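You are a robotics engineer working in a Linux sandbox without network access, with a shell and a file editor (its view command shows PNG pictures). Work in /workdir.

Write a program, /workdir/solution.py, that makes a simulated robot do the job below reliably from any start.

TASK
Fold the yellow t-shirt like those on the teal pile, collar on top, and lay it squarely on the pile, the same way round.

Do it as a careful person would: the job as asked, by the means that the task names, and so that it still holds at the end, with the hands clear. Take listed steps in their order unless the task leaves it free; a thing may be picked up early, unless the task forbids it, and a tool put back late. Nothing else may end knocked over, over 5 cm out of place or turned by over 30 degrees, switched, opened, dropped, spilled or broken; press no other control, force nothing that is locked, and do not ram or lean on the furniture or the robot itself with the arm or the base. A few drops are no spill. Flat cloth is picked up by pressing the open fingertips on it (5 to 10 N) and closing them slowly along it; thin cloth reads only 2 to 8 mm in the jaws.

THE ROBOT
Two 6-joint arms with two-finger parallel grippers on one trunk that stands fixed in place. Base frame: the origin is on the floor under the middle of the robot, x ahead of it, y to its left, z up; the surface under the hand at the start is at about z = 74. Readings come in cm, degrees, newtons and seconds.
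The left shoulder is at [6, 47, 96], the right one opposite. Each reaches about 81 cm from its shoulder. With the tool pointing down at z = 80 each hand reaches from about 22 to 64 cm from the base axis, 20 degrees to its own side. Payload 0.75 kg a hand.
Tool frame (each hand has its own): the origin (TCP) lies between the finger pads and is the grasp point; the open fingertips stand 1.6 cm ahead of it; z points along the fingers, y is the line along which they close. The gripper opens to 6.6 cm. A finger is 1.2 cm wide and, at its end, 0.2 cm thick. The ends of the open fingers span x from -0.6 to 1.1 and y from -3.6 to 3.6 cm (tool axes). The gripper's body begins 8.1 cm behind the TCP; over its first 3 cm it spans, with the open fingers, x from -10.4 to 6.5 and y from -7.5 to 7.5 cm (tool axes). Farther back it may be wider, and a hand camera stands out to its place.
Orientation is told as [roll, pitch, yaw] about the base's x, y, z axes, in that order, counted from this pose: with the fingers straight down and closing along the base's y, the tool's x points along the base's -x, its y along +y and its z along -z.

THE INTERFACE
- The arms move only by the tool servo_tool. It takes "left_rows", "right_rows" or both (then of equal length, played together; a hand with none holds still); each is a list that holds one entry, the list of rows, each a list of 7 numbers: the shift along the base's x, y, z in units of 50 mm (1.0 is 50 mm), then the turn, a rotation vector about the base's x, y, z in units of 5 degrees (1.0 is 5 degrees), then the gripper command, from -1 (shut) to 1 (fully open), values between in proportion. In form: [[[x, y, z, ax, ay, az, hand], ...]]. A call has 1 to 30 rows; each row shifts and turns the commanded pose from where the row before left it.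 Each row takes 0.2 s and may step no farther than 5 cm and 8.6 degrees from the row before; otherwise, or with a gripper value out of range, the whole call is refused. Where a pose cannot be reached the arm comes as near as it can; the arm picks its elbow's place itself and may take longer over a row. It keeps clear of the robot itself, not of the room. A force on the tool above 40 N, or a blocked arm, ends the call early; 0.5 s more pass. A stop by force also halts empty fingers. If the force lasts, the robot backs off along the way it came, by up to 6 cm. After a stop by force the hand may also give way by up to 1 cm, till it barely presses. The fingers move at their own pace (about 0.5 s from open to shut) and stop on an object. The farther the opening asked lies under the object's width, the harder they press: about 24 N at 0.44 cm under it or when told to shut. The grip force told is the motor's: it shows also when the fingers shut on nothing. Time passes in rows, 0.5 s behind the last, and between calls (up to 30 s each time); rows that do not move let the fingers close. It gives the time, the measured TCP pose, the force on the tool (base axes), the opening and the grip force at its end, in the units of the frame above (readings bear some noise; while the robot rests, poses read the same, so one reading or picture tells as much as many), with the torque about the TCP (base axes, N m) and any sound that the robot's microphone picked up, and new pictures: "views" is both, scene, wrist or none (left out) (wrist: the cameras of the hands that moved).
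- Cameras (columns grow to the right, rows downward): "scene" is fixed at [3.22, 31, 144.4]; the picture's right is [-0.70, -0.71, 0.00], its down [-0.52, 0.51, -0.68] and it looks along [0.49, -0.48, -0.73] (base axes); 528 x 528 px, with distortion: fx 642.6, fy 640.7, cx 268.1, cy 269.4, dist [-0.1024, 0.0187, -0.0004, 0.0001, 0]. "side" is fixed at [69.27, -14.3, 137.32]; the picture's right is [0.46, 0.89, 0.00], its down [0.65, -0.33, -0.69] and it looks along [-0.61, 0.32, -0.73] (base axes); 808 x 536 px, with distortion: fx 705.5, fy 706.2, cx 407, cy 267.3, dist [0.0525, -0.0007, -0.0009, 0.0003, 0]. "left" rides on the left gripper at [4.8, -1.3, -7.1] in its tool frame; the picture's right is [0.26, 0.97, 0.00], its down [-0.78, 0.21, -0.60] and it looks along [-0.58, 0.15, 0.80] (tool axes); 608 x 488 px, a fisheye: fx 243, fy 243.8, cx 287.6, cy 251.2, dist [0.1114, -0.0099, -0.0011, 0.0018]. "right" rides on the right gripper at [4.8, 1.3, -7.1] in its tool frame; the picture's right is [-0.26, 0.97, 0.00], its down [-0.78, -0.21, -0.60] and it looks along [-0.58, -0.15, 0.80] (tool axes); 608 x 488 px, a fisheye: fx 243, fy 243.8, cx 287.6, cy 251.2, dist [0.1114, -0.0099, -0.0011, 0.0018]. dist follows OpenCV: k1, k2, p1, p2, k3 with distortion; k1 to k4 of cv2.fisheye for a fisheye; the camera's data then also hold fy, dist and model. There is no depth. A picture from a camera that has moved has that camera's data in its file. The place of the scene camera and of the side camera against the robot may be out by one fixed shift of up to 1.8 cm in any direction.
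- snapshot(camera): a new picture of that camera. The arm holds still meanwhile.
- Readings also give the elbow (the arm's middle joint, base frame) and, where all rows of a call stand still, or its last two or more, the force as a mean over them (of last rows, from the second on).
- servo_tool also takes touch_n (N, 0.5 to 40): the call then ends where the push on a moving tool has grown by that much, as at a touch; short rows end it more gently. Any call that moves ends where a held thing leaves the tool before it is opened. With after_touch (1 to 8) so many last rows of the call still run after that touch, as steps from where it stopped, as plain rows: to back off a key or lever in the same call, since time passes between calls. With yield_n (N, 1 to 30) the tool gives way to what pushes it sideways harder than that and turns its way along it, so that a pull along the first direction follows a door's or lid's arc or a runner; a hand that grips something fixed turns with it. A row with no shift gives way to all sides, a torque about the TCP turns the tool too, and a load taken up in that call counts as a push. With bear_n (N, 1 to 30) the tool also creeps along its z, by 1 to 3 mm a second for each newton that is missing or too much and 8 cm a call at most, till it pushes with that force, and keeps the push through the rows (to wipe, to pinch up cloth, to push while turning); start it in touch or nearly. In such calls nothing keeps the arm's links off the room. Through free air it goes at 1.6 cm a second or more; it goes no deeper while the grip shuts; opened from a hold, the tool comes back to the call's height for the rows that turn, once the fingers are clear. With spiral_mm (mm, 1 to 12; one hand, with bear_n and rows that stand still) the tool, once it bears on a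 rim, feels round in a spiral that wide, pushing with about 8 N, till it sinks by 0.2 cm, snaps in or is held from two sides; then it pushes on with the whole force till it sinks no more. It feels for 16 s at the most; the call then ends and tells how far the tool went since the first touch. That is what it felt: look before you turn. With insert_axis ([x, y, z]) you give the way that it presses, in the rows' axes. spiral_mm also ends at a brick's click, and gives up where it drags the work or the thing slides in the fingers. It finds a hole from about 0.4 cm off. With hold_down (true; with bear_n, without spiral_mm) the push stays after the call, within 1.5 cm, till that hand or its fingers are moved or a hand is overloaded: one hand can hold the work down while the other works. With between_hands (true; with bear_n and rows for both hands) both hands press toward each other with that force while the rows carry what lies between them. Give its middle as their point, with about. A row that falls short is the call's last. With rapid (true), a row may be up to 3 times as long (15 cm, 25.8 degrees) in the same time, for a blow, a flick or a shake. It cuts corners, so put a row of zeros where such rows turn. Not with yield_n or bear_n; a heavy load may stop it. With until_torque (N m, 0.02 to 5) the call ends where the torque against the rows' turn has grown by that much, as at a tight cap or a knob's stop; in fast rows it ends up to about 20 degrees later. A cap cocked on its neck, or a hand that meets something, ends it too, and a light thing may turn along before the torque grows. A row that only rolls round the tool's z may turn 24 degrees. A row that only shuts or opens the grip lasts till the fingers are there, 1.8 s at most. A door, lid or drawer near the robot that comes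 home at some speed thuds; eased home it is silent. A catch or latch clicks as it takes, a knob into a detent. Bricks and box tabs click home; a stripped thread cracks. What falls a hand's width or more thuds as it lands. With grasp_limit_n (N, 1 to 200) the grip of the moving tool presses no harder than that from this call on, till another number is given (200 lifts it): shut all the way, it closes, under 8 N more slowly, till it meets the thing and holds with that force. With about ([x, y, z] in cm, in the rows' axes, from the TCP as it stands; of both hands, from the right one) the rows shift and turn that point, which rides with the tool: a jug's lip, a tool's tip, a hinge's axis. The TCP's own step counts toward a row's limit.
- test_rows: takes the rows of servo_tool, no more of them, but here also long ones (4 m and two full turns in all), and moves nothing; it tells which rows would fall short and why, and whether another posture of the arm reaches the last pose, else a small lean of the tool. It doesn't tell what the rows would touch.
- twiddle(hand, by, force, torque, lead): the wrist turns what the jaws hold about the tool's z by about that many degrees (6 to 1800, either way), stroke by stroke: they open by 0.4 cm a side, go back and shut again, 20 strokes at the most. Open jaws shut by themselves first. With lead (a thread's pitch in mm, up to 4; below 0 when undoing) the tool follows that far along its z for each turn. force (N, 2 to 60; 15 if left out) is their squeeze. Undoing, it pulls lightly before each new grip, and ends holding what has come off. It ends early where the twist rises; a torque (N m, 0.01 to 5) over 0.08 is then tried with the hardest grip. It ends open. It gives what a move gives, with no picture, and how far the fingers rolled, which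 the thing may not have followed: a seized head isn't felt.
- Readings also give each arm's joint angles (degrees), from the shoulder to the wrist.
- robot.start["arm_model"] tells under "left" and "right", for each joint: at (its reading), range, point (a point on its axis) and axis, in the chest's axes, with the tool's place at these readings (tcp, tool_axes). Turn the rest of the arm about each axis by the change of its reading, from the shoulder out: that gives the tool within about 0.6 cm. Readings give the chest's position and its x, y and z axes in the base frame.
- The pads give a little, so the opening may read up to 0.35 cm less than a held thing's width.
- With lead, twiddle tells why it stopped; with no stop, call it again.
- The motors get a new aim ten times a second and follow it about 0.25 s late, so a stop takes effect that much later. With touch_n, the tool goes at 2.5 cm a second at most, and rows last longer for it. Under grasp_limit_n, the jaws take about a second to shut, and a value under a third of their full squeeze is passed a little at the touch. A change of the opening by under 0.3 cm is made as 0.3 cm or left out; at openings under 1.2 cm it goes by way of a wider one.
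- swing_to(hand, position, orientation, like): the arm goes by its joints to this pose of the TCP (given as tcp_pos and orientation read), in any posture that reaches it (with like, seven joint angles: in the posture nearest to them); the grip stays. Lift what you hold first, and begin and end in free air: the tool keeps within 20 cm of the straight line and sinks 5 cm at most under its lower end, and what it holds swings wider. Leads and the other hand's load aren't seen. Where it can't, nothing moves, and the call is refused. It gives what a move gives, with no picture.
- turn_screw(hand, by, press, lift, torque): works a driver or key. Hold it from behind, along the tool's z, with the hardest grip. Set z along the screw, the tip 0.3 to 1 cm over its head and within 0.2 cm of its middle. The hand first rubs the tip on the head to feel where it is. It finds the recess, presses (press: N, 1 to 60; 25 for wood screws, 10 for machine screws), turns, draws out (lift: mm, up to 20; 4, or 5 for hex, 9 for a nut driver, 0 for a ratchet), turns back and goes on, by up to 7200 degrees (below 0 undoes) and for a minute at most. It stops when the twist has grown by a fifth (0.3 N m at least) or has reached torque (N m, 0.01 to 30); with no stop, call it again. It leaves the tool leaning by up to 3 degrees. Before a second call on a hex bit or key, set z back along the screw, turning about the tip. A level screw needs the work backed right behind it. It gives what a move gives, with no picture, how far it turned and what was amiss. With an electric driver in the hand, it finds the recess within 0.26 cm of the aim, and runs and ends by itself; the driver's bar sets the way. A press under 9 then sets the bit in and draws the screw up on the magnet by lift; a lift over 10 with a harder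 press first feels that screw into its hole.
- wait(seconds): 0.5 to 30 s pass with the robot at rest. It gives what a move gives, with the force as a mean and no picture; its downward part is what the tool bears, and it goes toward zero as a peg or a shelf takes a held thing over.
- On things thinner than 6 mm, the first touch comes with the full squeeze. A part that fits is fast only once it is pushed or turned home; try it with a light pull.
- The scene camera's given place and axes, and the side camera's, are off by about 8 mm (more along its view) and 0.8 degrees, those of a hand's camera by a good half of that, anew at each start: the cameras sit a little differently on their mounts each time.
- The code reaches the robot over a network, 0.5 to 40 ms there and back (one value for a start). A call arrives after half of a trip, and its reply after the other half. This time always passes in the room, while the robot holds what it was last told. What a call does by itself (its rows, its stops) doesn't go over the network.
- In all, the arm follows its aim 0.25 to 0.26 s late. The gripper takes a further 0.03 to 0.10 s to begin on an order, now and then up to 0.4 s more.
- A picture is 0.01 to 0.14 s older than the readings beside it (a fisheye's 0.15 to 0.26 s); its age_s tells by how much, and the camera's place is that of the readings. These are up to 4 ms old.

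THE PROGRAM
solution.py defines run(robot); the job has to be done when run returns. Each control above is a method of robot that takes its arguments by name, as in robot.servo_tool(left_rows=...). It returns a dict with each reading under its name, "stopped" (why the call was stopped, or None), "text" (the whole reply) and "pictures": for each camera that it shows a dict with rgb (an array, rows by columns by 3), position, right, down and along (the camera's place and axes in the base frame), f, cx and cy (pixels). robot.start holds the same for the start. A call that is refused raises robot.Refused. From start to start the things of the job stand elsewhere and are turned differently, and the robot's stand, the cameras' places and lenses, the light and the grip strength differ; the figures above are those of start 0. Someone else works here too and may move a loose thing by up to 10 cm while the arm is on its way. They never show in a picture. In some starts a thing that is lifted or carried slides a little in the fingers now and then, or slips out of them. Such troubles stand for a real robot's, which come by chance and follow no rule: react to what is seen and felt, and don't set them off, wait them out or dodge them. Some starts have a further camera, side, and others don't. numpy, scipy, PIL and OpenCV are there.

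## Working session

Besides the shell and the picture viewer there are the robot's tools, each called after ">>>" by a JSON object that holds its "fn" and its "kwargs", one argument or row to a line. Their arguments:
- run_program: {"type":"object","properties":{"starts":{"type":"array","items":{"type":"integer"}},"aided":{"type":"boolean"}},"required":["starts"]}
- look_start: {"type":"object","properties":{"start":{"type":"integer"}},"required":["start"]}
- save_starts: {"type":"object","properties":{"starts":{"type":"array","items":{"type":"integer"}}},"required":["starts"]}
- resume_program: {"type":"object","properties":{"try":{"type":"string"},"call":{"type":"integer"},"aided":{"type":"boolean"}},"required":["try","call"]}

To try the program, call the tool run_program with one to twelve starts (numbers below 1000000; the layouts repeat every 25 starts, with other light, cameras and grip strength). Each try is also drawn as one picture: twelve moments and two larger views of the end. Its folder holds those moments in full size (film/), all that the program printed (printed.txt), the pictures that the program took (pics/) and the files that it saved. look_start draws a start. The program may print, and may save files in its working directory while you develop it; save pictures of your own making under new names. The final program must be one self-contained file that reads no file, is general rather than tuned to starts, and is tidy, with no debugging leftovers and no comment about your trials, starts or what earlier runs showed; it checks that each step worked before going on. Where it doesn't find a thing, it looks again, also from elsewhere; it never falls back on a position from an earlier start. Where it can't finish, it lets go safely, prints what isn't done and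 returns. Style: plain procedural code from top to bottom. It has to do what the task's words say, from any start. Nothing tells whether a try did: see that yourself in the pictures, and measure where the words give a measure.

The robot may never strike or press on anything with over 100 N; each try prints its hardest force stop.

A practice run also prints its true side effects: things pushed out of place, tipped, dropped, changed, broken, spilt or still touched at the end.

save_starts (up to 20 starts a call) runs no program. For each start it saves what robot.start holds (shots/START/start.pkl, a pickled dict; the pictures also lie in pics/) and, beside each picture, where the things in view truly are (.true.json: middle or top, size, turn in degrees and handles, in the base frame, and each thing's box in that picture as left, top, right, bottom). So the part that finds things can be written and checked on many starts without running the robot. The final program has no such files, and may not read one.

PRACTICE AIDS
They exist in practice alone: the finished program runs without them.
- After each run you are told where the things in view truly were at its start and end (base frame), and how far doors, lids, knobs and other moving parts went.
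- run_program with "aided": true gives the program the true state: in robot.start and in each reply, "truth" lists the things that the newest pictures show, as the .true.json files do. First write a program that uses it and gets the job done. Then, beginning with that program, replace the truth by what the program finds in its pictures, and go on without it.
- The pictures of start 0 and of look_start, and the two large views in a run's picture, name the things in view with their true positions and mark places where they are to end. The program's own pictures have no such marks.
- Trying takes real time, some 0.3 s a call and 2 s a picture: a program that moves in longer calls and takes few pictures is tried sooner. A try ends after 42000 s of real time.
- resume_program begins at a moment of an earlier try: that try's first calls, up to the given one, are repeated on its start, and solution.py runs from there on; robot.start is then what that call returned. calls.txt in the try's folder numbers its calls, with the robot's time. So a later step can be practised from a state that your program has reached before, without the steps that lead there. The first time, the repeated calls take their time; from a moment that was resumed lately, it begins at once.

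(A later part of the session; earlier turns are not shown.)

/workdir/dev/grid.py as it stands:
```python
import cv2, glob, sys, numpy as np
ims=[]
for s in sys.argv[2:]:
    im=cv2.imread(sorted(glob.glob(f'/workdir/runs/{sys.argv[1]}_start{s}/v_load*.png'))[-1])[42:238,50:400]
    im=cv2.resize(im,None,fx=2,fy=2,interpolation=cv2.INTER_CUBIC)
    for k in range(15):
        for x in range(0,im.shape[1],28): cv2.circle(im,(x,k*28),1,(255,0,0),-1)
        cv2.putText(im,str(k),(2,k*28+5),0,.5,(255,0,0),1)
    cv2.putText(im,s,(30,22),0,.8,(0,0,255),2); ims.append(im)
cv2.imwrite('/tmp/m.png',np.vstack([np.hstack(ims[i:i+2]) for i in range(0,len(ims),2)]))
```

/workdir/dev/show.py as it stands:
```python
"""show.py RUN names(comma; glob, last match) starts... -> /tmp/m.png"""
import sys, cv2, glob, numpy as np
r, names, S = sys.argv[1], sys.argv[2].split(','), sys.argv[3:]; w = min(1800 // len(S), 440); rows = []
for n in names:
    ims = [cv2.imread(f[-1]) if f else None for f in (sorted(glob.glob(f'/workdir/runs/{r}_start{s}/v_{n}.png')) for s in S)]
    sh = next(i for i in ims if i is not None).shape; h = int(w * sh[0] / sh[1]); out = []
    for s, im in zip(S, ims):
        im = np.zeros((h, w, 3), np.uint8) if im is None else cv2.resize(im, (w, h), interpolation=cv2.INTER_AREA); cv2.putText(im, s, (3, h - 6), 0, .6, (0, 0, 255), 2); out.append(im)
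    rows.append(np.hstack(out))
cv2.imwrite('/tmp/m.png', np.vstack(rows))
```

>>> {"fn": "run_program", "kwargs": {
  "starts": [1018,1023,1007,1010,1003,1005,1012,1017,1020,1006,1014,1001]
}}

```text
start 1018: the program ran to its end; ended at 336 s after 215 calls; force stops 0; side effects: none; picture: runs/090_start1018/film.png
truly, at the start (base frame, cm): yellow t-shirt middle [45.0, 8.8, 74.2], its own corners (two of the hem, then the upper outer ends) [[19.9, -4.8, 74.2], [24.2, 28.3, 74.2], [59.6, 32.4, 74.3], [53.2, -17.7, 74.3]], the middle of its top edge [65.1, 6.2, 74.2], 100% lying open; folded teal t-shirt middle [46.6, -31.8, 77.1], turned -108.0 degrees; folded teal t-shirt middle [47.2, -32.7, 75.0], turned -110.0 degrees
truly, at the end (base frame, cm): yellow t-shirt middle [45.4, -30.6, 79.3], its own corners (two of the hem, then the upper outer ends) [[57.8, -30.7, 79.4], [54.3, -39.7, 79.3], [43.8, -28.0, 78.6], [46.5, -36.0, 80.0]], the middle of its top edge [54.8, -33.9, 78.7], 29% lying open; folded teal t-shirt middle [46.7, -31.2, 77.1], turned -110.0 degrees; folded teal t-shirt middle [46.9, -31.0, 75.0], turned -109.0 degrees
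The shirt is folded to 21.4 x 19.5 cm and lies on the pile, turned by -2 degrees, its edges within 1.0 cm of the pile's.

start 1023: the program ran to its end; ended at 305 s after 201 calls; force stops 0; side effects: none; picture: runs/090_start1023/film.png
truly, at the start (base frame, cm): yellow t-shirt middle [41.4, 2.0, 74.2], its own corners (two of the hem, then the upper outer ends) [[18.1, -14.4, 74.2], [18.5, 18.9, 74.2], [53.2, 27.1, 74.3], [52.6, -23.4, 74.3]], the middle of its top edge [61.7, 1.7, 74.2], 100% lying open; folded teal t-shirt middle [41.4, -46.9, 77.1], turned -103.0 degrees; folded teal t-shirt middle [42.1, -48.2, 75.0], turned -106.0 degrees
truly, at the end (base frame, cm): yellow t-shirt middle [39.0, -46.3, 79.4], its own corners (two of the hem, then the upper outer ends) [[50.6, -46.5, 79.4], [50.4, -50.5, 79.2], [41.3, -42.7, 79.1], [39.9, -51.3, 80.7]], the middle of its top edge [48.3, -48.2, 79.2], 29% lying open; folded teal t-shirt middle [40.4, -47.0, 77.1], turned -102.0 degrees; folded teal t-shirt middle [41.7, -47.7, 75.0], turned -103.0 degrees
The shirt is folded to 22.0 x 19.3 cm and lies on the pile, turned by 1 degrees, its edges within 0.7 cm of the pile's.

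start 1007: the program ran to its end; ended at 342 s after 215 calls; force stops 0; side effects: none; picture: runs/090_start1007/film.png
truly, at the start (base frame, cm): yellow t-shirt middle [42.9, 1.9, 74.2], its own corners (two of the hem, then the upper outer ends) [[18.5, -12.7, 74.2], [21.2, 20.4, 74.2], [56.4, 26.2, 74.3], [52.3, -24.1, 74.3]], the middle of its top edge [63.1, 0.3, 74.2], 100% lying open; folded teal t-shirt middle [38.7, -39.4, 77.1], turned -81.0 degrees; folded teal t-shirt middle [40.0, -39.5, 75.0], turned -84.0 degrees
truly, at the end (base frame, cm): yellow t-shirt middle [36.4, -39.5, 79.4], its own corners (two of the hem, then the upper outer ends) [[46.8, -34.4, 79.0], [47.9, -39.5, 79.5], [36.9, -35.1, 79.2], [39.3, -43.1, 79.7]], the middle of its top edge [46.0, -37.9, 78.9], 27% lying open; folded teal t-shirt middle [38.5, -40.0, 77.1], turned -81.0 degrees; folded teal t-shirt middle [39.8, -39.1, 75.0], turned -82.0 degrees
The shirt is folded to 21.4 x 19.7 cm and lies on the pile, turned by -0 degrees, its edges within 1.7 cm of the pile's.

start 1010: the program ran to its end; ended at 472 s after 291 calls; force stops 0; side effects: none; picture: runs/090_start1010/film.png
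truly, at the start (base frame, cm): yellow t-shirt middle [42.5, -1.2, 74.2], its own corners (two of the hem, then the upper outer ends) [[19.5, -18.0, 74.2], [19.2, 15.3, 74.2], [53.8, 24.1, 74.3], [54.2, -26.3, 74.3]], the middle of its top edge [62.8, -1.1, 74.2], 100% lying open; folded teal t-shirt middle [29.7, -39.9, 77.1], turned -88.0 degrees; folded teal t-shirt middle [30.9, -40.6, 75.0], turned -90.0 degrees
truly, at the end (base frame, cm): yellow t-shirt middle [31.3, -39.0, 79.4], its own corners (two of the hem, then the upper outer ends) [[42.1, -36.5, 79.1], [42.5, -42.9, 79.0], [30.9, -31.9, 79.8], [29.8, -39.0, 79.2]], the middle of its top edge [41.3, -38.4, 78.9], 27% lying open; folded teal t-shirt middle [33.0, -40.2, 77.1], turned -92.0 degrees; folded teal t-shirt middle [34.7, -40.2, 75.0], turned -92.0 degrees
The shirt is folded to 21.5 x 19.2 cm and lies on the pile, turned by 3 degrees, its edges within 1.8 cm of the pile's.

start 1003: the program ran to its end; ended at 290 s after 190 calls; force stops 0; side effects: none; picture: runs/090_start1003/film.png
truly, at the start (base frame, cm): yellow t-shirt middle [42.7, 1.3, 74.2], its own corners (two of the hem, then the upper outer ends) [[19.2, -14.9, 74.2], [19.9, 18.4, 74.2], [54.7, 26.3, 74.3], [53.7, -24.2, 74.3]], the middle of its top edge [63.0, 0.9, 74.2], 100% lying open; folded teal t-shirt middle [42.5, -36.6, 77.1], turned -91.0 degrees; folded teal t-shirt middle [43.6, -37.5, 75.0], turned -94.0 degrees
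truly, at the end (base frame, cm): yellow t-shirt middle [41.6, -36.5, 79.3], its own corners (two of the hem, then the upper outer ends) [[53.0, -35.6, 79.2], [53.1, -41.6, 79.5], [44.0, -32.7, 79.0], [43.4, -41.8, 79.6]], the middle of its top edge [50.9, -35.8, 80.1], 29% lying open; folded teal t-shirt middle [42.9, -36.4, 77.1], turned -95.0 degrees; folded teal t-shirt middle [44.1, -36.9, 75.0], turned -95.0 degrees
The shirt is folded to 21.8 x 19.6 cm and lies on the pile, turned by -1 degrees, its edges within 0.8 cm of the pile's.

start 1005: the program ran to its end; ended at 333 s after 215 calls; force stops 0; side effects: none; picture: runs/090_start1005/film.png
truly, at the start (base frame, cm): yellow t-shirt middle [42.3, 1.7, 74.2], its own corners (two of the hem, then the upper outer ends) [[19.2, -15.1, 74.2], [19.1, 18.2, 74.2], [53.7, 27.0, 74.3], [53.9, -23.5, 74.3]], the middle of its top edge [62.6, 1.8, 74.2], 100% lying open; folded teal t-shirt middle [38.2, -38.4, 77.1], turned -88.0 degrees; folded teal t-shirt middle [39.3, -39.2, 75.0], turned -91.0 degrees
truly, at the end (base frame, cm): yellow t-shirt middle [36.6, -38.5, 79.4], its own corners (two of the hem, then the upper outer ends) [[47.9, -35.4, 79.3], [48.5, -40.5, 79.5], [35.8, -35.1, 78.9], [38.5, -45.3, 79.6]], the middle of its top edge [46.2, -38.1, 79.0], 26% lying open; folded teal t-shirt middle [38.0, -38.9, 77.1], turned -87.0 degrees; folded teal t-shirt middle [39.4, -38.8, 75.0], turned -88.0 degrees
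The shirt is folded to 21.5 x 17.6 cm and lies on the pile, turned by -0 degrees, its edges within 0.9 cm of the pile's.

start 1012: the program ran to its end; ended at 344 s after 228 calls; force stops 0; side effects: none; picture: runs/090_start1012/film.png
truly, at the start (base frame, cm): yellow t-shirt middle [44.1, 8.5, 74.2], its own corners (two of the hem, then the upper outer ends) [[22.0, -9.4, 74.2], [20.0, 23.8, 74.2], [54.1, 34.4, 74.3], [57.0, -16.0, 74.3]], the middle of its top edge [64.4, 9.7, 74.2], 100% lying open; folded teal t-shirt middle [49.0, -35.8, 77.1], turned -105.0 degrees; folded teal t-shirt middle [49.7, -36.9, 75.0], turned -107.0 degrees
truly, at the end (base frame, cm): yellow t-shirt middle [48.3, -34.7, 79.4], its own corners (two of the hem, then the upper outer ends) [[59.1, -35.8, 79.7], [57.2, -40.0, 79.5], [50.5, -32.1, 78.9], [49.4, -38.2, 79.5]], the middle of its top edge [57.6, -37.6, 79.6], 28% lying open; folded teal t-shirt middle [49.6, -35.2, 77.1], turned -103.0 degrees; folded teal t-shirt middle [49.8, -35.9, 75.0], turned -102.0 degrees
The shirt is folded to 21.4 x 19.9 cm and lies on the pile, turned by -2 degrees, its edges within 1.1 cm of the pile's.

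start 1017: the program ran to its end; ended at 349 s after 227 calls; force stops 0; side effects: none; picture: runs/090_start1017/film.png
truly, at the start (base frame, cm): yellow t-shirt middle [42.1, -3.5, 74.2], its own corners (two of the hem, then the upper outer ends) [[19.9, -21.3, 74.2], [18.1, 11.9, 74.2], [52.2, 22.3, 74.3], [54.7, -28.0, 74.2]], the middle of its top edge [62.4, -2.4, 74.2], 100% lying open; folded teal t-shirt middle [44.9, -43.3, 77.1], turned -116.0 degrees; folded teal t-shirt middle [45.4, -44.0, 75.0], turned -118.0 degrees
truly, at the end (base frame, cm): yellow t-shirt middle [44.6, -42.8, 79.3], its own corners (two of the hem, then the upper outer ends) [[56.2, -43.6, 78.9], [53.0, -51.2, 79.7], [48.4, -39.0, 80.6], [44.0, -42.9, 78.8]], the middle of its top edge [53.7, -46.9, 78.7], 29% lying open; folded teal t-shirt middle [45.0, -43.7, 77.1], turned -113.0 degrees; folded teal t-shirt middle [45.2, -43.5, 75.0], turned -114.0 degrees
The shirt is folded to 21.4 x 20.2 cm and lies on the pile, turned by -1 degrees, its edges within 1.5 cm of the pile's.

start 1020: the program ran to its end; ended at 338 s after 215 calls; force stops 0; side effects: none; picture: runs/090_start1020/film.png
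truly, at the start (base frame, cm): yellow t-shirt middle [43.5, 4.5, 74.2], its own corners (two of the hem, then the upper outer ends) [[20.2, -11.9, 74.2], [20.5, 21.4, 74.2], [55.3, 29.6, 74.3], [54.7, -20.9, 74.3]], the middle of its top edge [63.8, 4.3, 74.2], 100% lying open; folded teal t-shirt middle [50.8, -39.5, 77.1], turned -69.0 degrees; folded teal t-shirt middle [52.1, -39.7, 75.0], turned -71.0 degrees
truly, at the end (base frame, cm): yellow t-shirt middle [50.4, -39.0, 79.3], its own corners (two of the hem, then the upper outer ends) [[59.5, -32.1, 79.1], [61.9, -36.9, 79.2], [50.2, -34.0, 79.0], [55.3, -43.0, 79.6]], the middle of its top edge [59.6, -36.1, 78.8], 27% lying open; folded teal t-shirt middle [51.6, -39.4, 77.1], turned -69.0 degrees; folded teal t-shirt middle [51.6, -39.5, 75.0], turned -69.0 degrees
The shirt is folded to 21.5 x 19.0 cm and lies on the pile, turned by 1 degrees, its edges within 0.9 cm of the pile's.

start 1006: the program ran to its end; ended at 326 s after 214 calls; force stops 0; side effects: none; picture: runs/090_start1006/film.png
truly, at the start (base frame, cm): yellow t-shirt middle [43.5, 6.5, 74.2], its own corners (two of the hem, then the upper outer ends) [[20.5, -10.3, 74.2], [20.2, 22.9, 74.2], [54.8, 31.8, 74.3], [55.2, -18.6, 74.3]], the middle of its top edge [63.8, 6.7, 74.2], 100% lying open; folded teal t-shirt middle [50.3, -36.5, 77.1], turned -104.0 degrees; folded teal t-shirt middle [51.0, -37.7, 75.0], turned -107.0 degrees
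truly, at the end (base frame, cm): yellow t-shirt middle [49.3, -36.6, 79.5], its own corners (two of the hem, then the upper outer ends) [[61.4, -34.0, 79.6], [59.0, -41.3, 79.7], [50.4, -30.5, 79.1], [51.2, -42.0, 81.2]], the middle of its top edge [58.7, -39.4, 80.0], 26% lying open; folded teal t-shirt middle [50.6, -36.8, 77.1], turned -98.0 degrees; folded teal t-shirt middle [50.8, -37.2, 75.0], turned -97.0 degrees
The shirt is folded to 21.7 x 17.9 cm and lies on the pile, turned by 2 degrees, its edges within 0.4 cm of the pile's.

start 1014: the program ran to its end; ended at 369 s after 230 calls; force stops 0; side effects: none; picture: runs/090_start1014/film.png
truly, at the start (base frame, cm): yellow t-shirt middle [41.5, -1.2, 74.2], its own corners (two of the hem, then the upper outer ends) [[18.7, -18.4, 74.2], [18.0, 14.9, 74.2], [52.4, 24.3, 74.3], [53.6, -26.2, 74.3]], the middle of its top edge [61.8, -0.7, 74.2], 100% lying open; folded teal t-shirt middle [40.8, -47.0, 77.1], turned -73.0 degrees; folded teal t-shirt middle [42.1, -47.0, 75.0], turned -76.0 degrees
truly, at the end (base frame, cm): yellow t-shirt middle [39.6, -47.6, 79.2], its own corners (two of the hem, then the upper outer ends) [[48.6, -41.0, 79.4], [51.5, -49.0, 79.2], [43.5, -44.7, 79.1], [41.8, -50.0, 78.6]], the middle of its top edge [48.9, -43.8, 78.9], 29% lying open; folded teal t-shirt middle [41.0, -47.3, 77.1], turned -73.0 degrees; folded teal t-shirt middle [42.1, -46.5, 75.0], turned -76.0 degrees
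The shirt is folded to 21.0 x 20.7 cm and lies on the pile, turned by -0 degrees, its edges within 2.0 cm of the pile's.

start 1001: the program ran to its end; ended at 344 s after 228 calls; force stops 0; side effects: none; picture: runs/090_start1001/film.png
truly, at the start (base frame, cm): yellow t-shirt middle [42.6, 10.3, 74.2], its own corners (two of the hem, then the upper outer ends) [[18.4, -4.8, 74.2], [20.6, 28.4, 74.2], [55.7, 34.7, 74.3], [52.4, -15.7, 74.3]], the middle of its top edge [62.8, 8.9, 74.2], 100% lying open; folded teal t-shirt middle [49.2, -30.9, 77.1], turned -86.0 degrees; folded teal t-shirt middle [50.6, -31.5, 75.0], turned -89.0 degrees
truly, at the end (base frame, cm): yellow t-shirt middle [48.1, -31.1, 79.3], its own corners (two of the hem, then the upper outer ends) [[58.5, -25.9, 79.0], [58.1, -33.0, 78.7], [48.0, -28.4, 78.6], [51.2, -36.0, 80.5]], the middle of its top edge [57.9, -30.3, 78.8], 28% lying open; folded teal t-shirt middle [49.6, -30.8, 77.1], turned -84.0 degrees; folded teal t-shirt middle [49.9, -30.5, 75.0], turned -84.0 degrees
The shirt is folded to 21.3 x 20.1 cm and lies on the pile, turned by 0 degrees, its edges within 1.8 cm of the pile's.
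```

>>> {"fn": "save_starts", "kwargs": {
  "starts": [1018,1023,1007,1010,1003,1005,1012,1017,1020,1006,1014,1001]
}}

```text
shots/1018: start.pkl, pics/000_scene.true.json, pics/000_right.true.json, pics/000_left.true.json, pics/000_side.true.json
shots/1023: start.pkl, pics/000_scene.true.json, pics/000_right.true.json, pics/000_left.true.json, pics/000_side.true.json
shots/1007: start.pkl, pics/000_scene.true.json, pics/000_right.true.json, pics/000_left.true.json, pics/000_side.true.json
shots/1010: start.pkl, pics/000_scene.true.json, pics/000_right.true.json, pics/000_left.true.json, pics/000_side.true.json
shots/1003: start.pkl, pics/000_scene.true.json, pics/000_right.true.json, pics/000_left.true.json, pics/000_side.true.json
shots/1005: start.pkl, pics/000_scene.true.json, pics/000_right.true.json, pics/000_left.true.json, pics/000_side.true.json
shots/1012: start.pkl, pics/000_scene.true.json, pics/000_right.true.json, pics/000_left.true.json, pics/000_side.true.json
shots/1017: start.pkl, pics/000_scene.true.json, pics/000_right.true.json, pics/000_left.true.json, pics/000_side.true.json
shots/1020: start.pkl, pics/000_scene.true.json, pics/000_right.true.json, pics/000_left.true.json, pics/000_side.true.json
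shots/1006: start.pkl, pics/000_scene.true.json, pics/000_right.true.json, pics/000_left.true.json, pics/000_side.true.json
shots/1014: start.pkl, pics/000_scene.true.json, pics/000_right.true.json, pics/000_left.true.json, pics/000_side.true.json
shots/1001: start.pkl, pics/000_scene.true.json, pics/000_right.true.json, pics/000_left.true.json, pics/000_side.true.json
```

```bash
cd /workdir; nproc; for s in 1018 1023 1007 1010 1003 1005 1012 1017 1020 1006 1014 1001; do echo $s; done | OMP_NUM_THREADS=1 xargs -P 4 -n 1 python3 dev/replay.py 090; python3 dev/grid.py 090 1018 1023 1007 1010 1003 1005 && cp /tmp/m.png /tmp/m1.png; python3 dev/grid.py 090 1012 1017 1020 1006 1014 1001 && cp /tmp/m.png /tmp/m2.png
```

```text
2
1007 0.8 pile[38 -40 10] flat flat 58r 59l half half 98l 99r strip 120l 121r packet[34.3 -3.2 180.5][20.7 20.5] packet[53.7 2.6 53.9][20.8 18.9] pile[38 -40 9] 166r pile[40 -31 -17] pile[39 -22 28] 197l 198r 212l 213r load[38 -22 27][21.4 19.7] rel[-1.1 0.8] load[43 -39 4] load[37 -40 10]
1023 0.9 pile[41 -47 -14] flat flat 58r 59l half half 99l 100r strip 121l 122r packet[33.9 -3.7 180.3][21.4 19.9] packet[53.6 2.8 52.2][21.1 18.6] pile[41 -47 -13] 166r pile[39 -23 31] 183l 184r 198l 199r load[38 -23 32][22.1 19.3] rel[-0.3 0.4] load[41 -31 7] load[40 -47 -11]
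1018 0.9 pile[47 -32 -17] flat flat 58r 59l half half 98l 99r strip 120l 121r packet[34.8 -3.8 181.8][20.9 20.3] packet[53.1 2.6 49.2][20.7 19.8] pile[47 -32 -17] 166r pile[46 -43 7] pile[40 -23 33] 199l 200r 213l 214r load[39 -23 31][21.4 19.5] rel[-0.6 0.2] load[45 -20 -50] load[47 -31 -21]
1010 1.0 pile[30 -40 3] flat flat flat 75l 76r half half 116r 117l strip strip 154l 155r packet[33.8 -0.6 178.9][20.9 19.2] packet[53.7 2.8 51.8][20.7 19.2] pile[30 -40 4] 197r pile[34 -61 16] pile[38 -42 -37] pile[40 -23 32] 242l 243r 256l 257r load[39 -22 35][21.5 19.3] rel[-0.9 1.2] load[44 -39 2] load[30 -39 7] load[30 -45 -5] load[33 -28 -7] load[32 -39 4]
1003 0.9 pile[42 -37 -1] flat flat 57r 58l half half 98l 99r strip 120l 121r packet[34.4 -3 179.1][20.9 20.7] packet[53.4 2.6 50.2][21 18.8] pile[42 -36 -1] 166r pile[39 -23 34] 183l 184r 197l 198r load[39 -23 32][21.8 19.6] rel[0.1 -0.1] load[42 -37 -6]
1005 0.8 pile[38 -39 3] flat flat 58r 59l half half 99l 100r strip 121l 122r packet[34.6 -3.6 178.7][21.3 17.7] packet[53.6 2.6 52 ][21.1 17.5] pile[38 -39 2] 168r pile[39 -31 -14] pile[38 -22 28] 200l 201r 214l 215r load[38 -22 28][21.4 17.6] rel[-0.3 0.4] load[44 -38 11] load[38 -39 3]
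1012 0.9 pile[50 -36 -14] flat flat flat 74r 75l half half 115l 116r strip 136l 137r packet[34.1 -3 183.4][21.2 21.2] packet[53.7 3.2 52 ][20.6 18.9] pile[50 -36 -15] 179r pile[50 -45 21] pile[40 -23 33] 211l 212r 226l 227r load[40 -23 31][21.4 19.9] rel[-0.4 0.1] load[43 -34 -3] load[50 -35 -15]
1017 0.9 pile[45 -44 -26] flat flat flat 75l 76r half half 116r 117l strip 137l 138r packet[34.7 3.6 180.2][20.9 19.2] packet[53.5 2.7 51.2][20.9 19.7] pile[45 -44 -26] 180r pile[40 -42 -21] pile[40 -23 32] 211l 212r 226l 227r load[39 -22 31][21.4 20.3] rel[0.1 0.8] load[42 -43 -20] load[46 -44 -24]
1006 0.9 pile[50 -37 -12] flat flat 58r 59l half half 98l 99r strip 120l 121r packet[33.9 -3.9 182.5][21.4 18.2] packet[52.5 3.8 55.7][20.8 18.1] pile[50 -37 -13] 164r pile[51 -46 22] pile[40 -22 35] 197l 198r 211l 212r load[40 -22 37][21.7 17.9] rel[-0.2 0.1] load[45 -37 6] load[51 -37 -5]
1020 0.9 pile[51 -40 22] flat flat 57r 58l half half 98l 99r strip 120l 121r packet[34.8 -3.1 179.8][21.2 18.4] packet[53.9 2.8 48.5][21 18.4] pile[51 -40 22] 166r pile[45 -32 50] pile[38 -23 33] 198l 199r 213l 214r load[37 -23 35][21.5 19 ] rel[-0.2 0.3] load[46 -41 20] load[51 -39 23]
1014 0.9 pile[41 -47 19] flat flat flat 76l 77r half half 117r 118l strip 138l 139r packet[34.2 3.8 181.5][20.6 20 ] packet[53.6 3 54.3][20.7 20.1] pile[41 -47 19] 182r pile[40 -33 -7] pile[39 -22 33] 214l 215r 228l 229r load[38 -23 33][21 20.6] rel[-0.9 0.2] load[40 -31 -13] load[40 -47 17]
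1001 0.8 pile[49 -31 4] flat flat flat 74r 75l half half 115l 116r strip 137l 138r packet[34.3 -3.9 180.2][20.9 19.4] packet[53.2 2.9 50 ][20.8 19.4] pile[49 -31 5] 180r pile[53 -40 45] pile[40 -22 35] 212l 213r 226l 227r load[39 -23 35][21.3 20.2] rel[-0.8 -0.1] load[43 -32 13] load[49 -31 7]
```

View /tmp/m1.png

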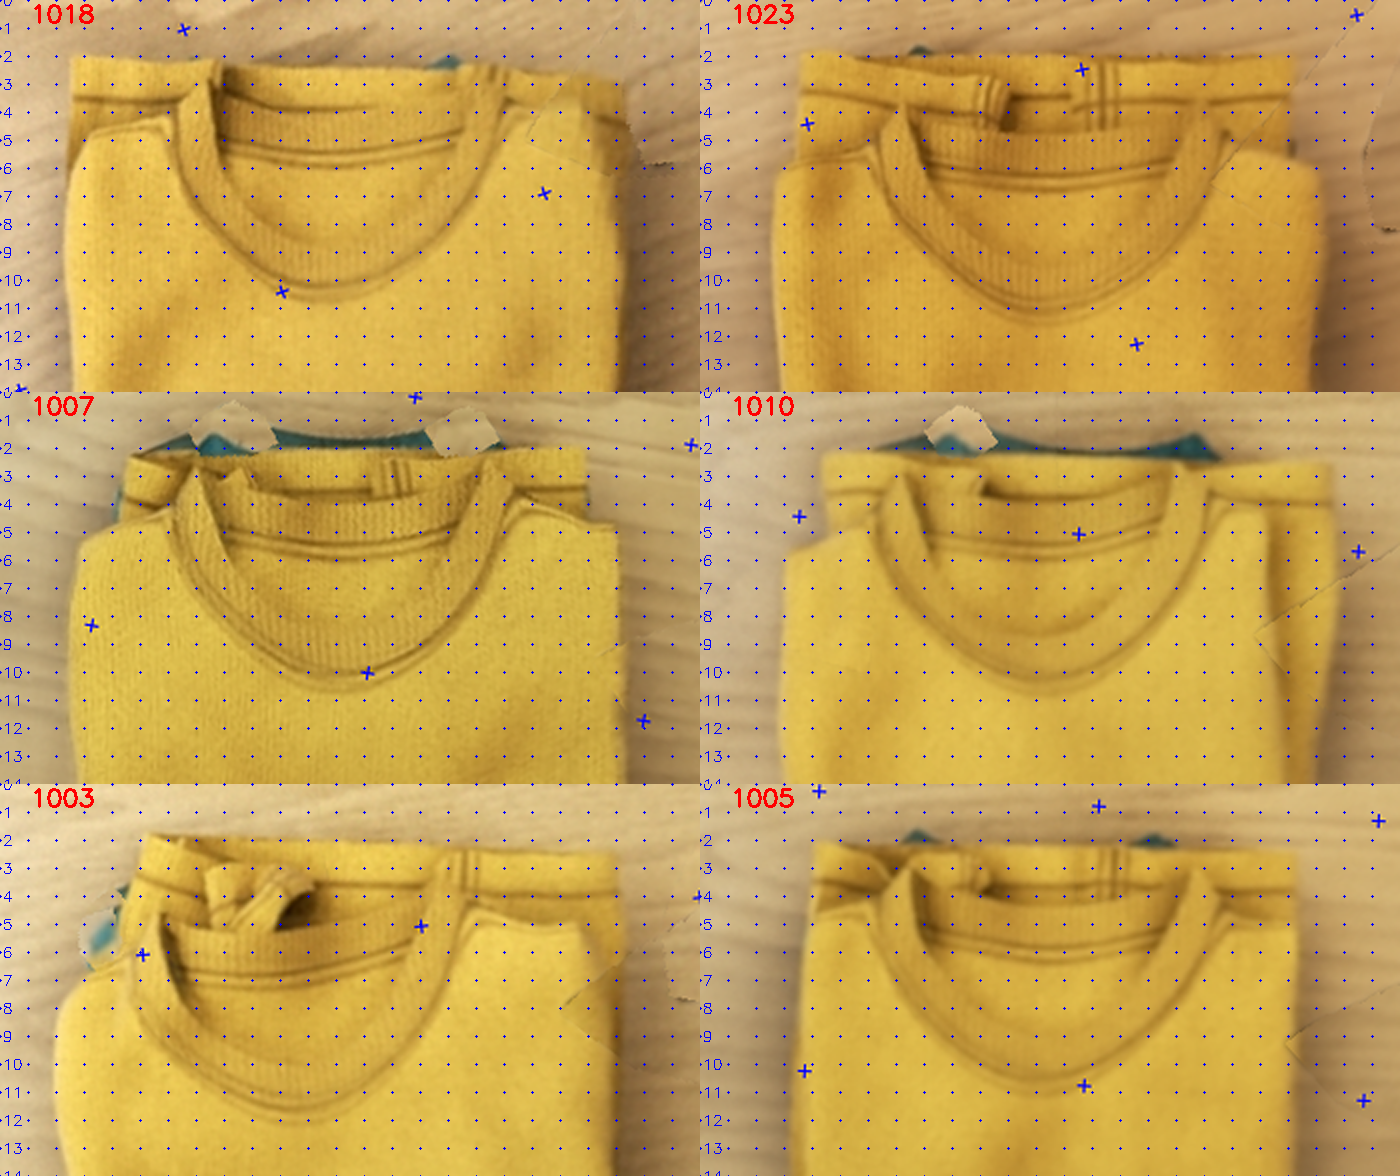

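View /tmp/m2.png

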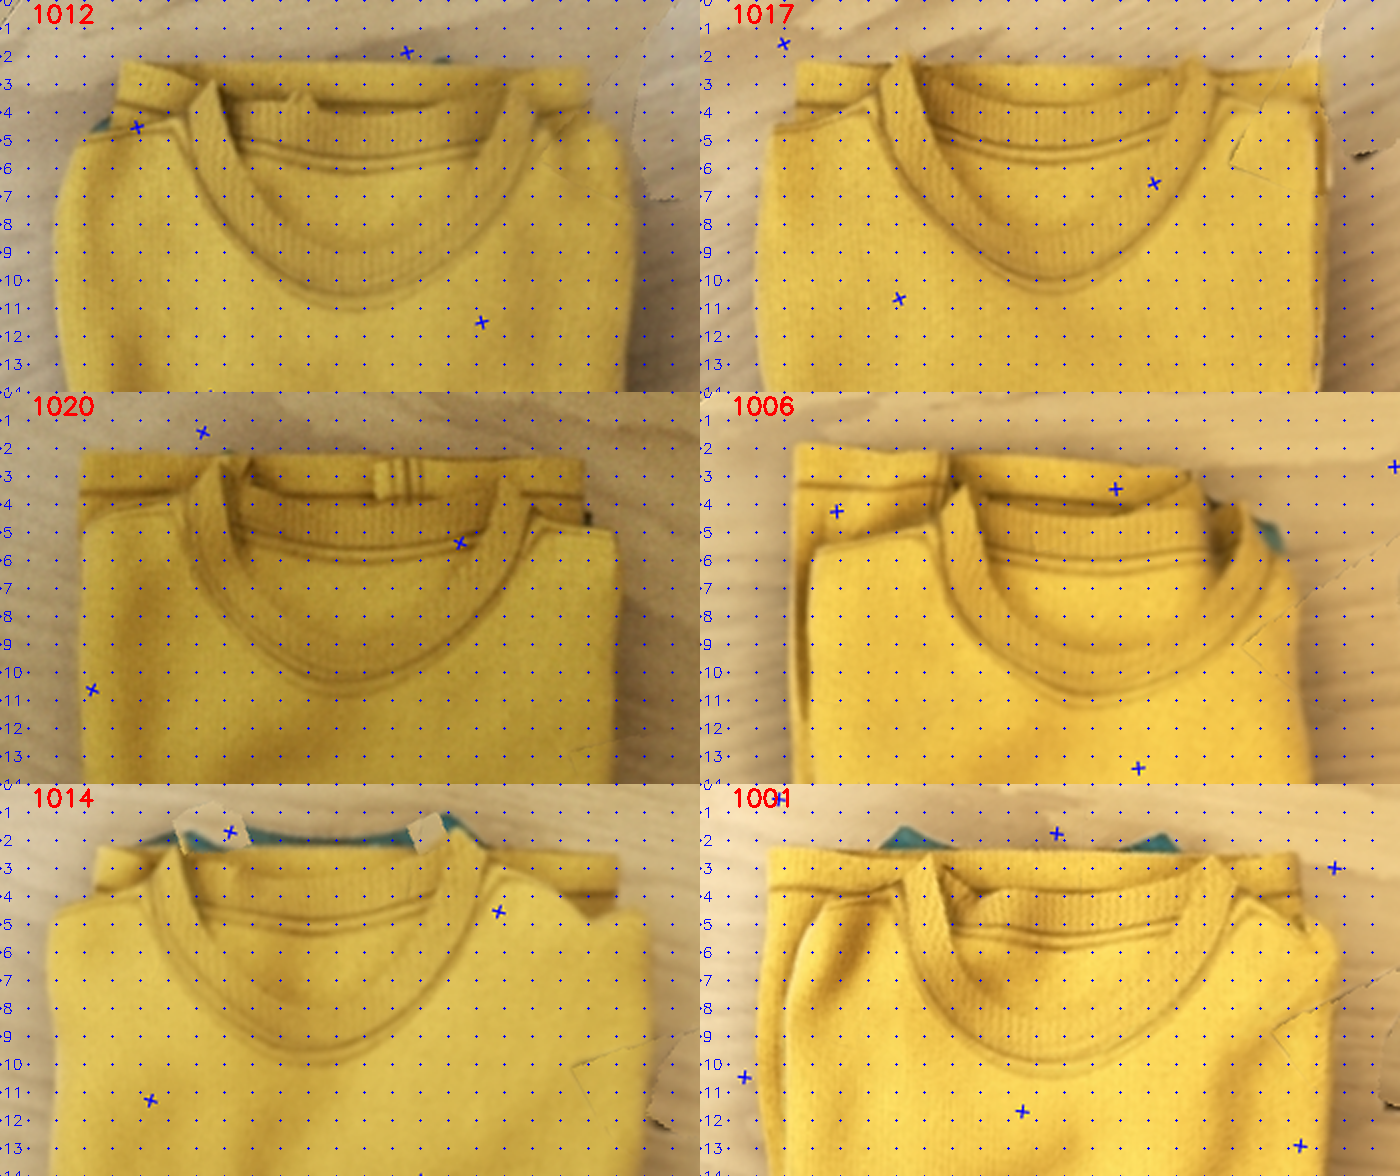

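```bash
cd /workdir && python3 dev/show.py 090 'strip*,packet1,packet2,load1' 1003 1006 1010 1012 1014 && cp /tmp/m.png /tmp/m1.png; sed -n 114,165p runs/090_start1010/calls.txt | tr '\n' ';'; ls runs/090_start1010/pics | grep png | tr '\n' ' '
```

```text
114 149.5 s servo_tool;115 150.8 s servo_tool;116 151.9 s servo_tool;117 153.5 s servo_tool;118 155.5 s servo_tool;119 157.1 s servo_tool;120 160.0 s servo_tool;121 161.3 s servo_tool;122 161.4 s snapshot;123 161.4 s snapshot;124 163.4 s servo_tool;125 163.4 s snapshot;126 163.5 s snapshot;127 165.9 s servo_tool;128 165.9 s snapshot;129 166.0 s snapshot;130 167.3 s servo_tool;131 168.3 s servo_tool;132 169.8 s servo_tool;133 171.8 s servo_tool;134 173.2 s servo_tool;135 177.6 s servo_tool;136 179.5 s servo_tool;137 181.4 s servo_tool;138 185.4 s servo_tool;139 186.9 s servo_tool;140 186.9 s snapshot;141 187.0 s snapshot;142 188.6 s servo_tool;143 188.6 s snapshot;144 188.7 s snapshot;145 191.7 s servo_tool;146 192.8 s servo_tool;147 193.7 s servo_tool;148 195.3 s servo_tool;149 201.2 s servo_tool;150 202.6 s servo_tool;151 206.9 s servo_tool;152 208.7 s servo_tool;153 208.7 s snapshot;154 208.7 s snapshot;155 211.1 s servo_tool;156 211.1 s snapshot;157 211.2 s snapshot;158 213.3 s servo_tool;159 216.6 s servo_tool;160 216.6 s snapshot;161 219.4 s servo_tool;162 219.4 s snapshot;163 221.8 s servo_tool;164 221.8 s snapshot;165 226.8 s servo_tool;000_left.png 000_right.png 000_scene.png 000_side.png 002_left.png 003_right.png 005_left.png 006_right.png 009_left.png 010_right.png 012_left.png 013_right.png 016_left.png 017_right.png 019_left.png 020_right.png 024_right.png 027_right.png 029_right.png 033_left.png 034_right.png 036_left.png 037_right.png 050_left.png 051_right.png 053_left.png 054_right.png 067_left.png 068_right.png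 070_left.png 071_right.png 075_left.png 076_right.png 091_left.png 092_right.png 094_left.png 095_right.png 108_left.png 109_right.png 112_left.png 113_right.png 116_right.png 117_left.png 131_left.png 132_right.png 134_left.png 135_right.png 147_left.png 148_right.png 150_left.png 151_right.png 154_left.png 155_right.png 168_left.png 169_right.png 171_left.png 172_right.png 182_left.png 183_right.png 185_left.png 186_right.png 190_right.png 192_right.png 194_right.png 197_right.png 206_right.png 208_right.png 210_right.png 221_right.png 223_right.png 225_right.png 235_right.png 237_right.png 239_right.png 242_left.png 243_right.png 256_left.png 257_right.png 263_right.png 265_right.png 267_right.png 276_right.png 278_right.png 280_right.png 289_right.png 291_right.png 293_right.png 302_right.png 304_right.png 306_right.png 316_right.png 318_right.png 320_right.png 329_right.png 331_right.png 333_right.png 
```

View /tmp/m1.png

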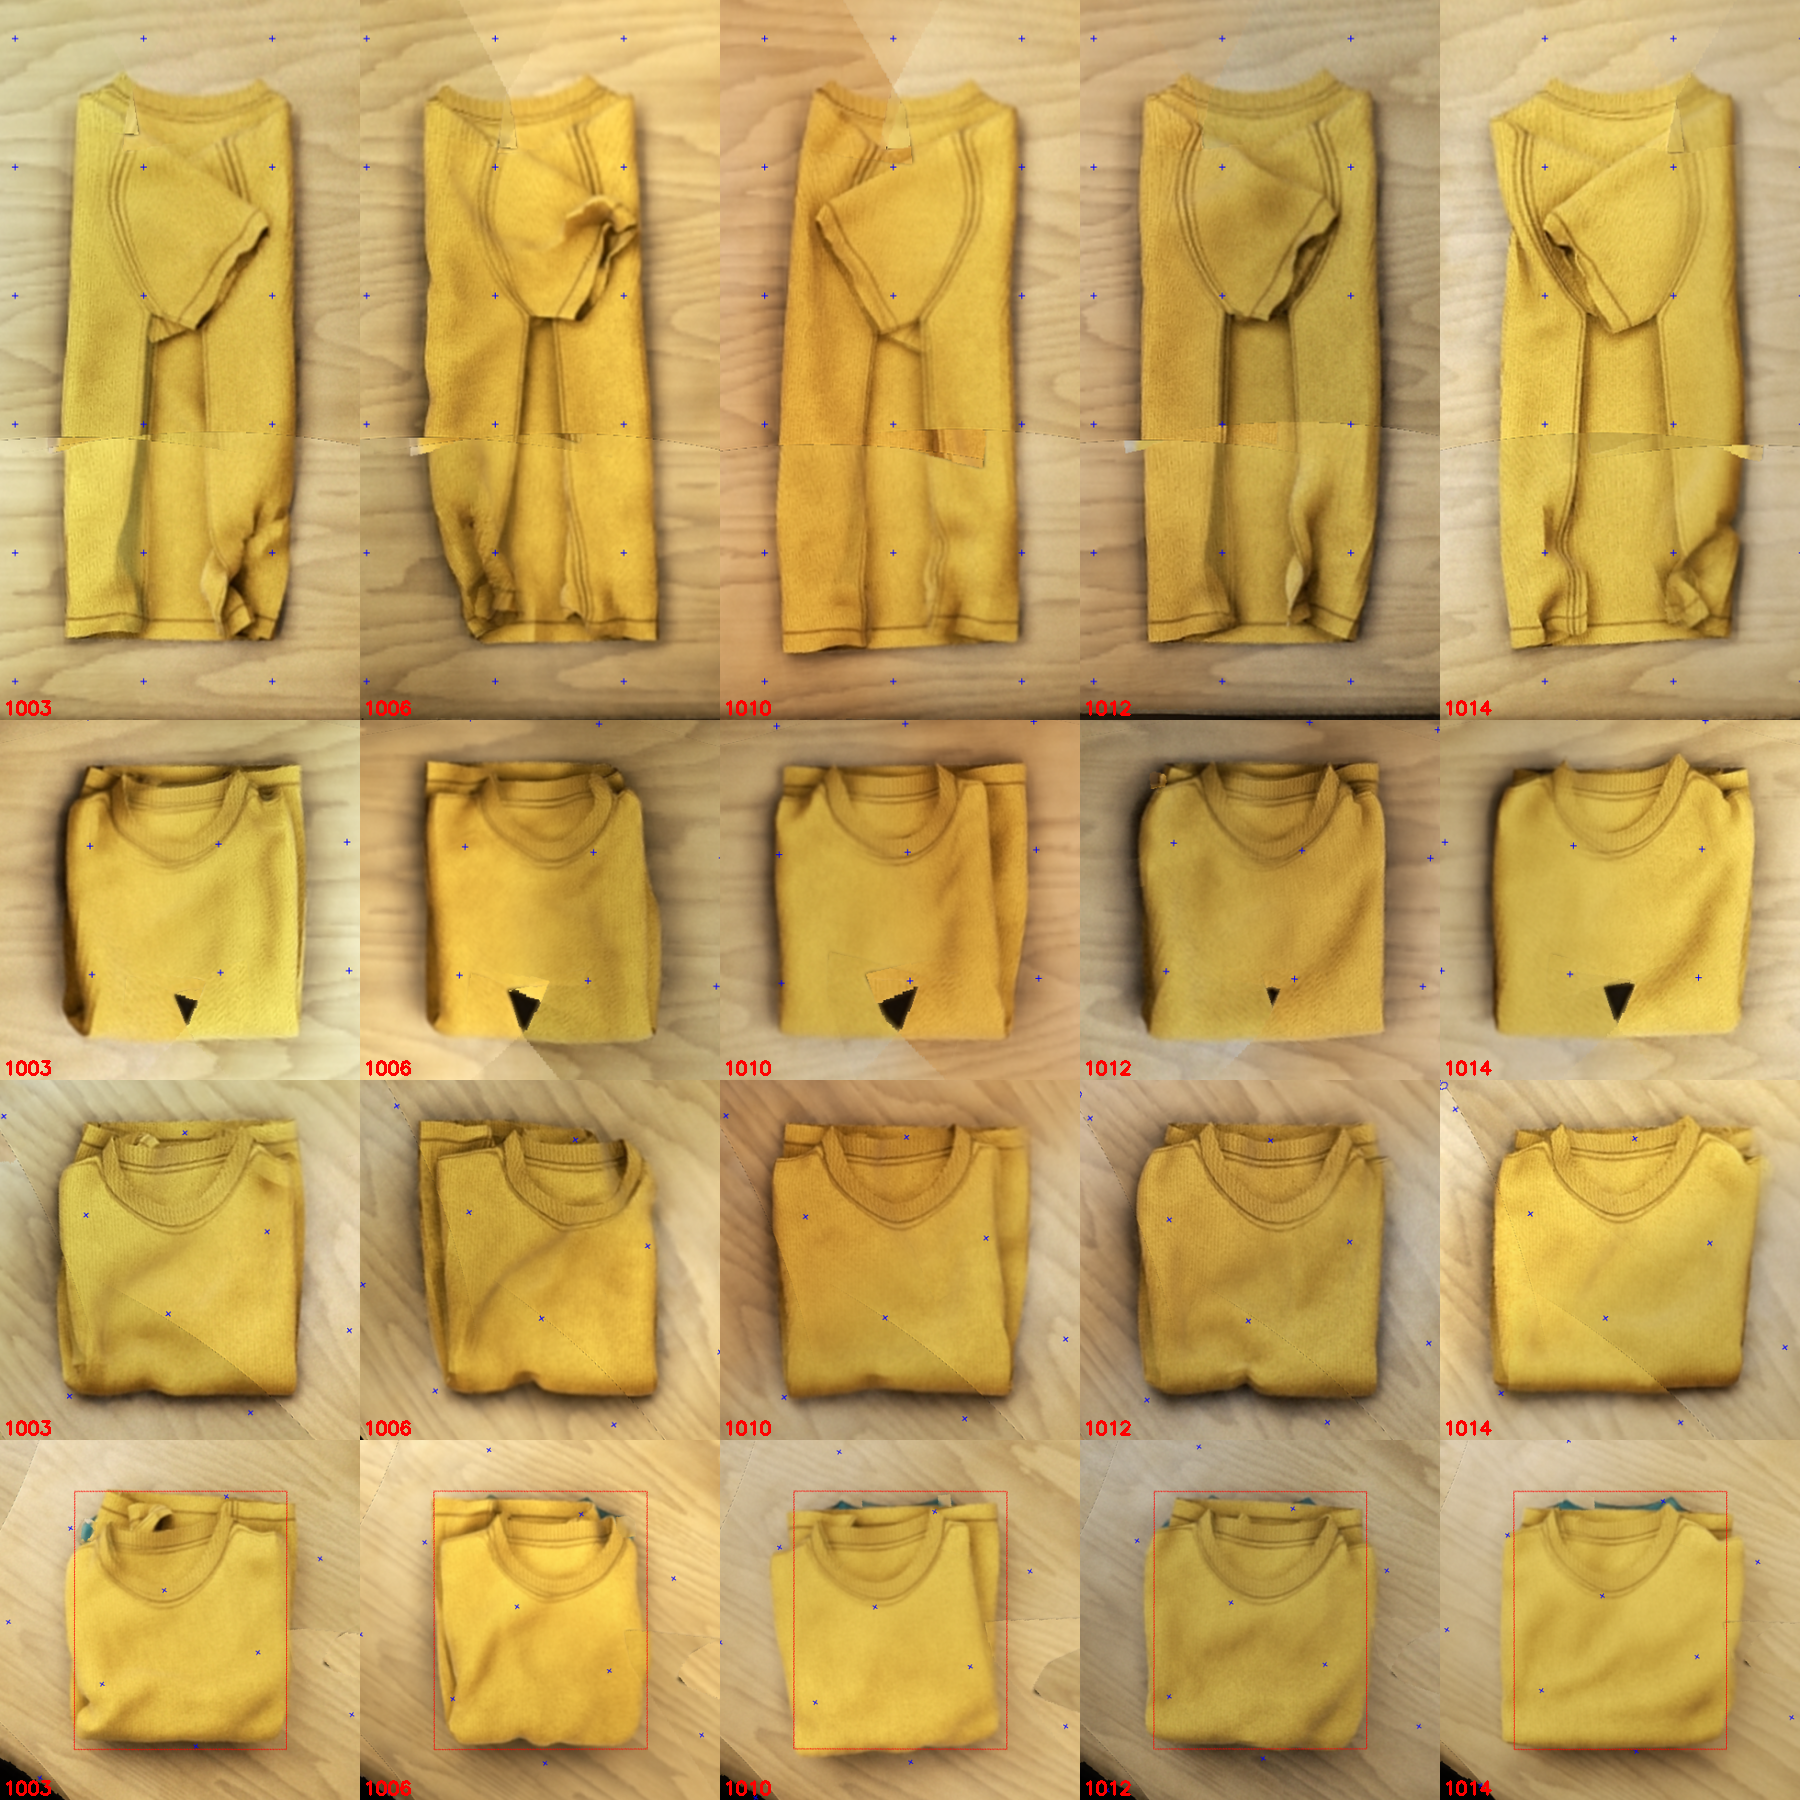

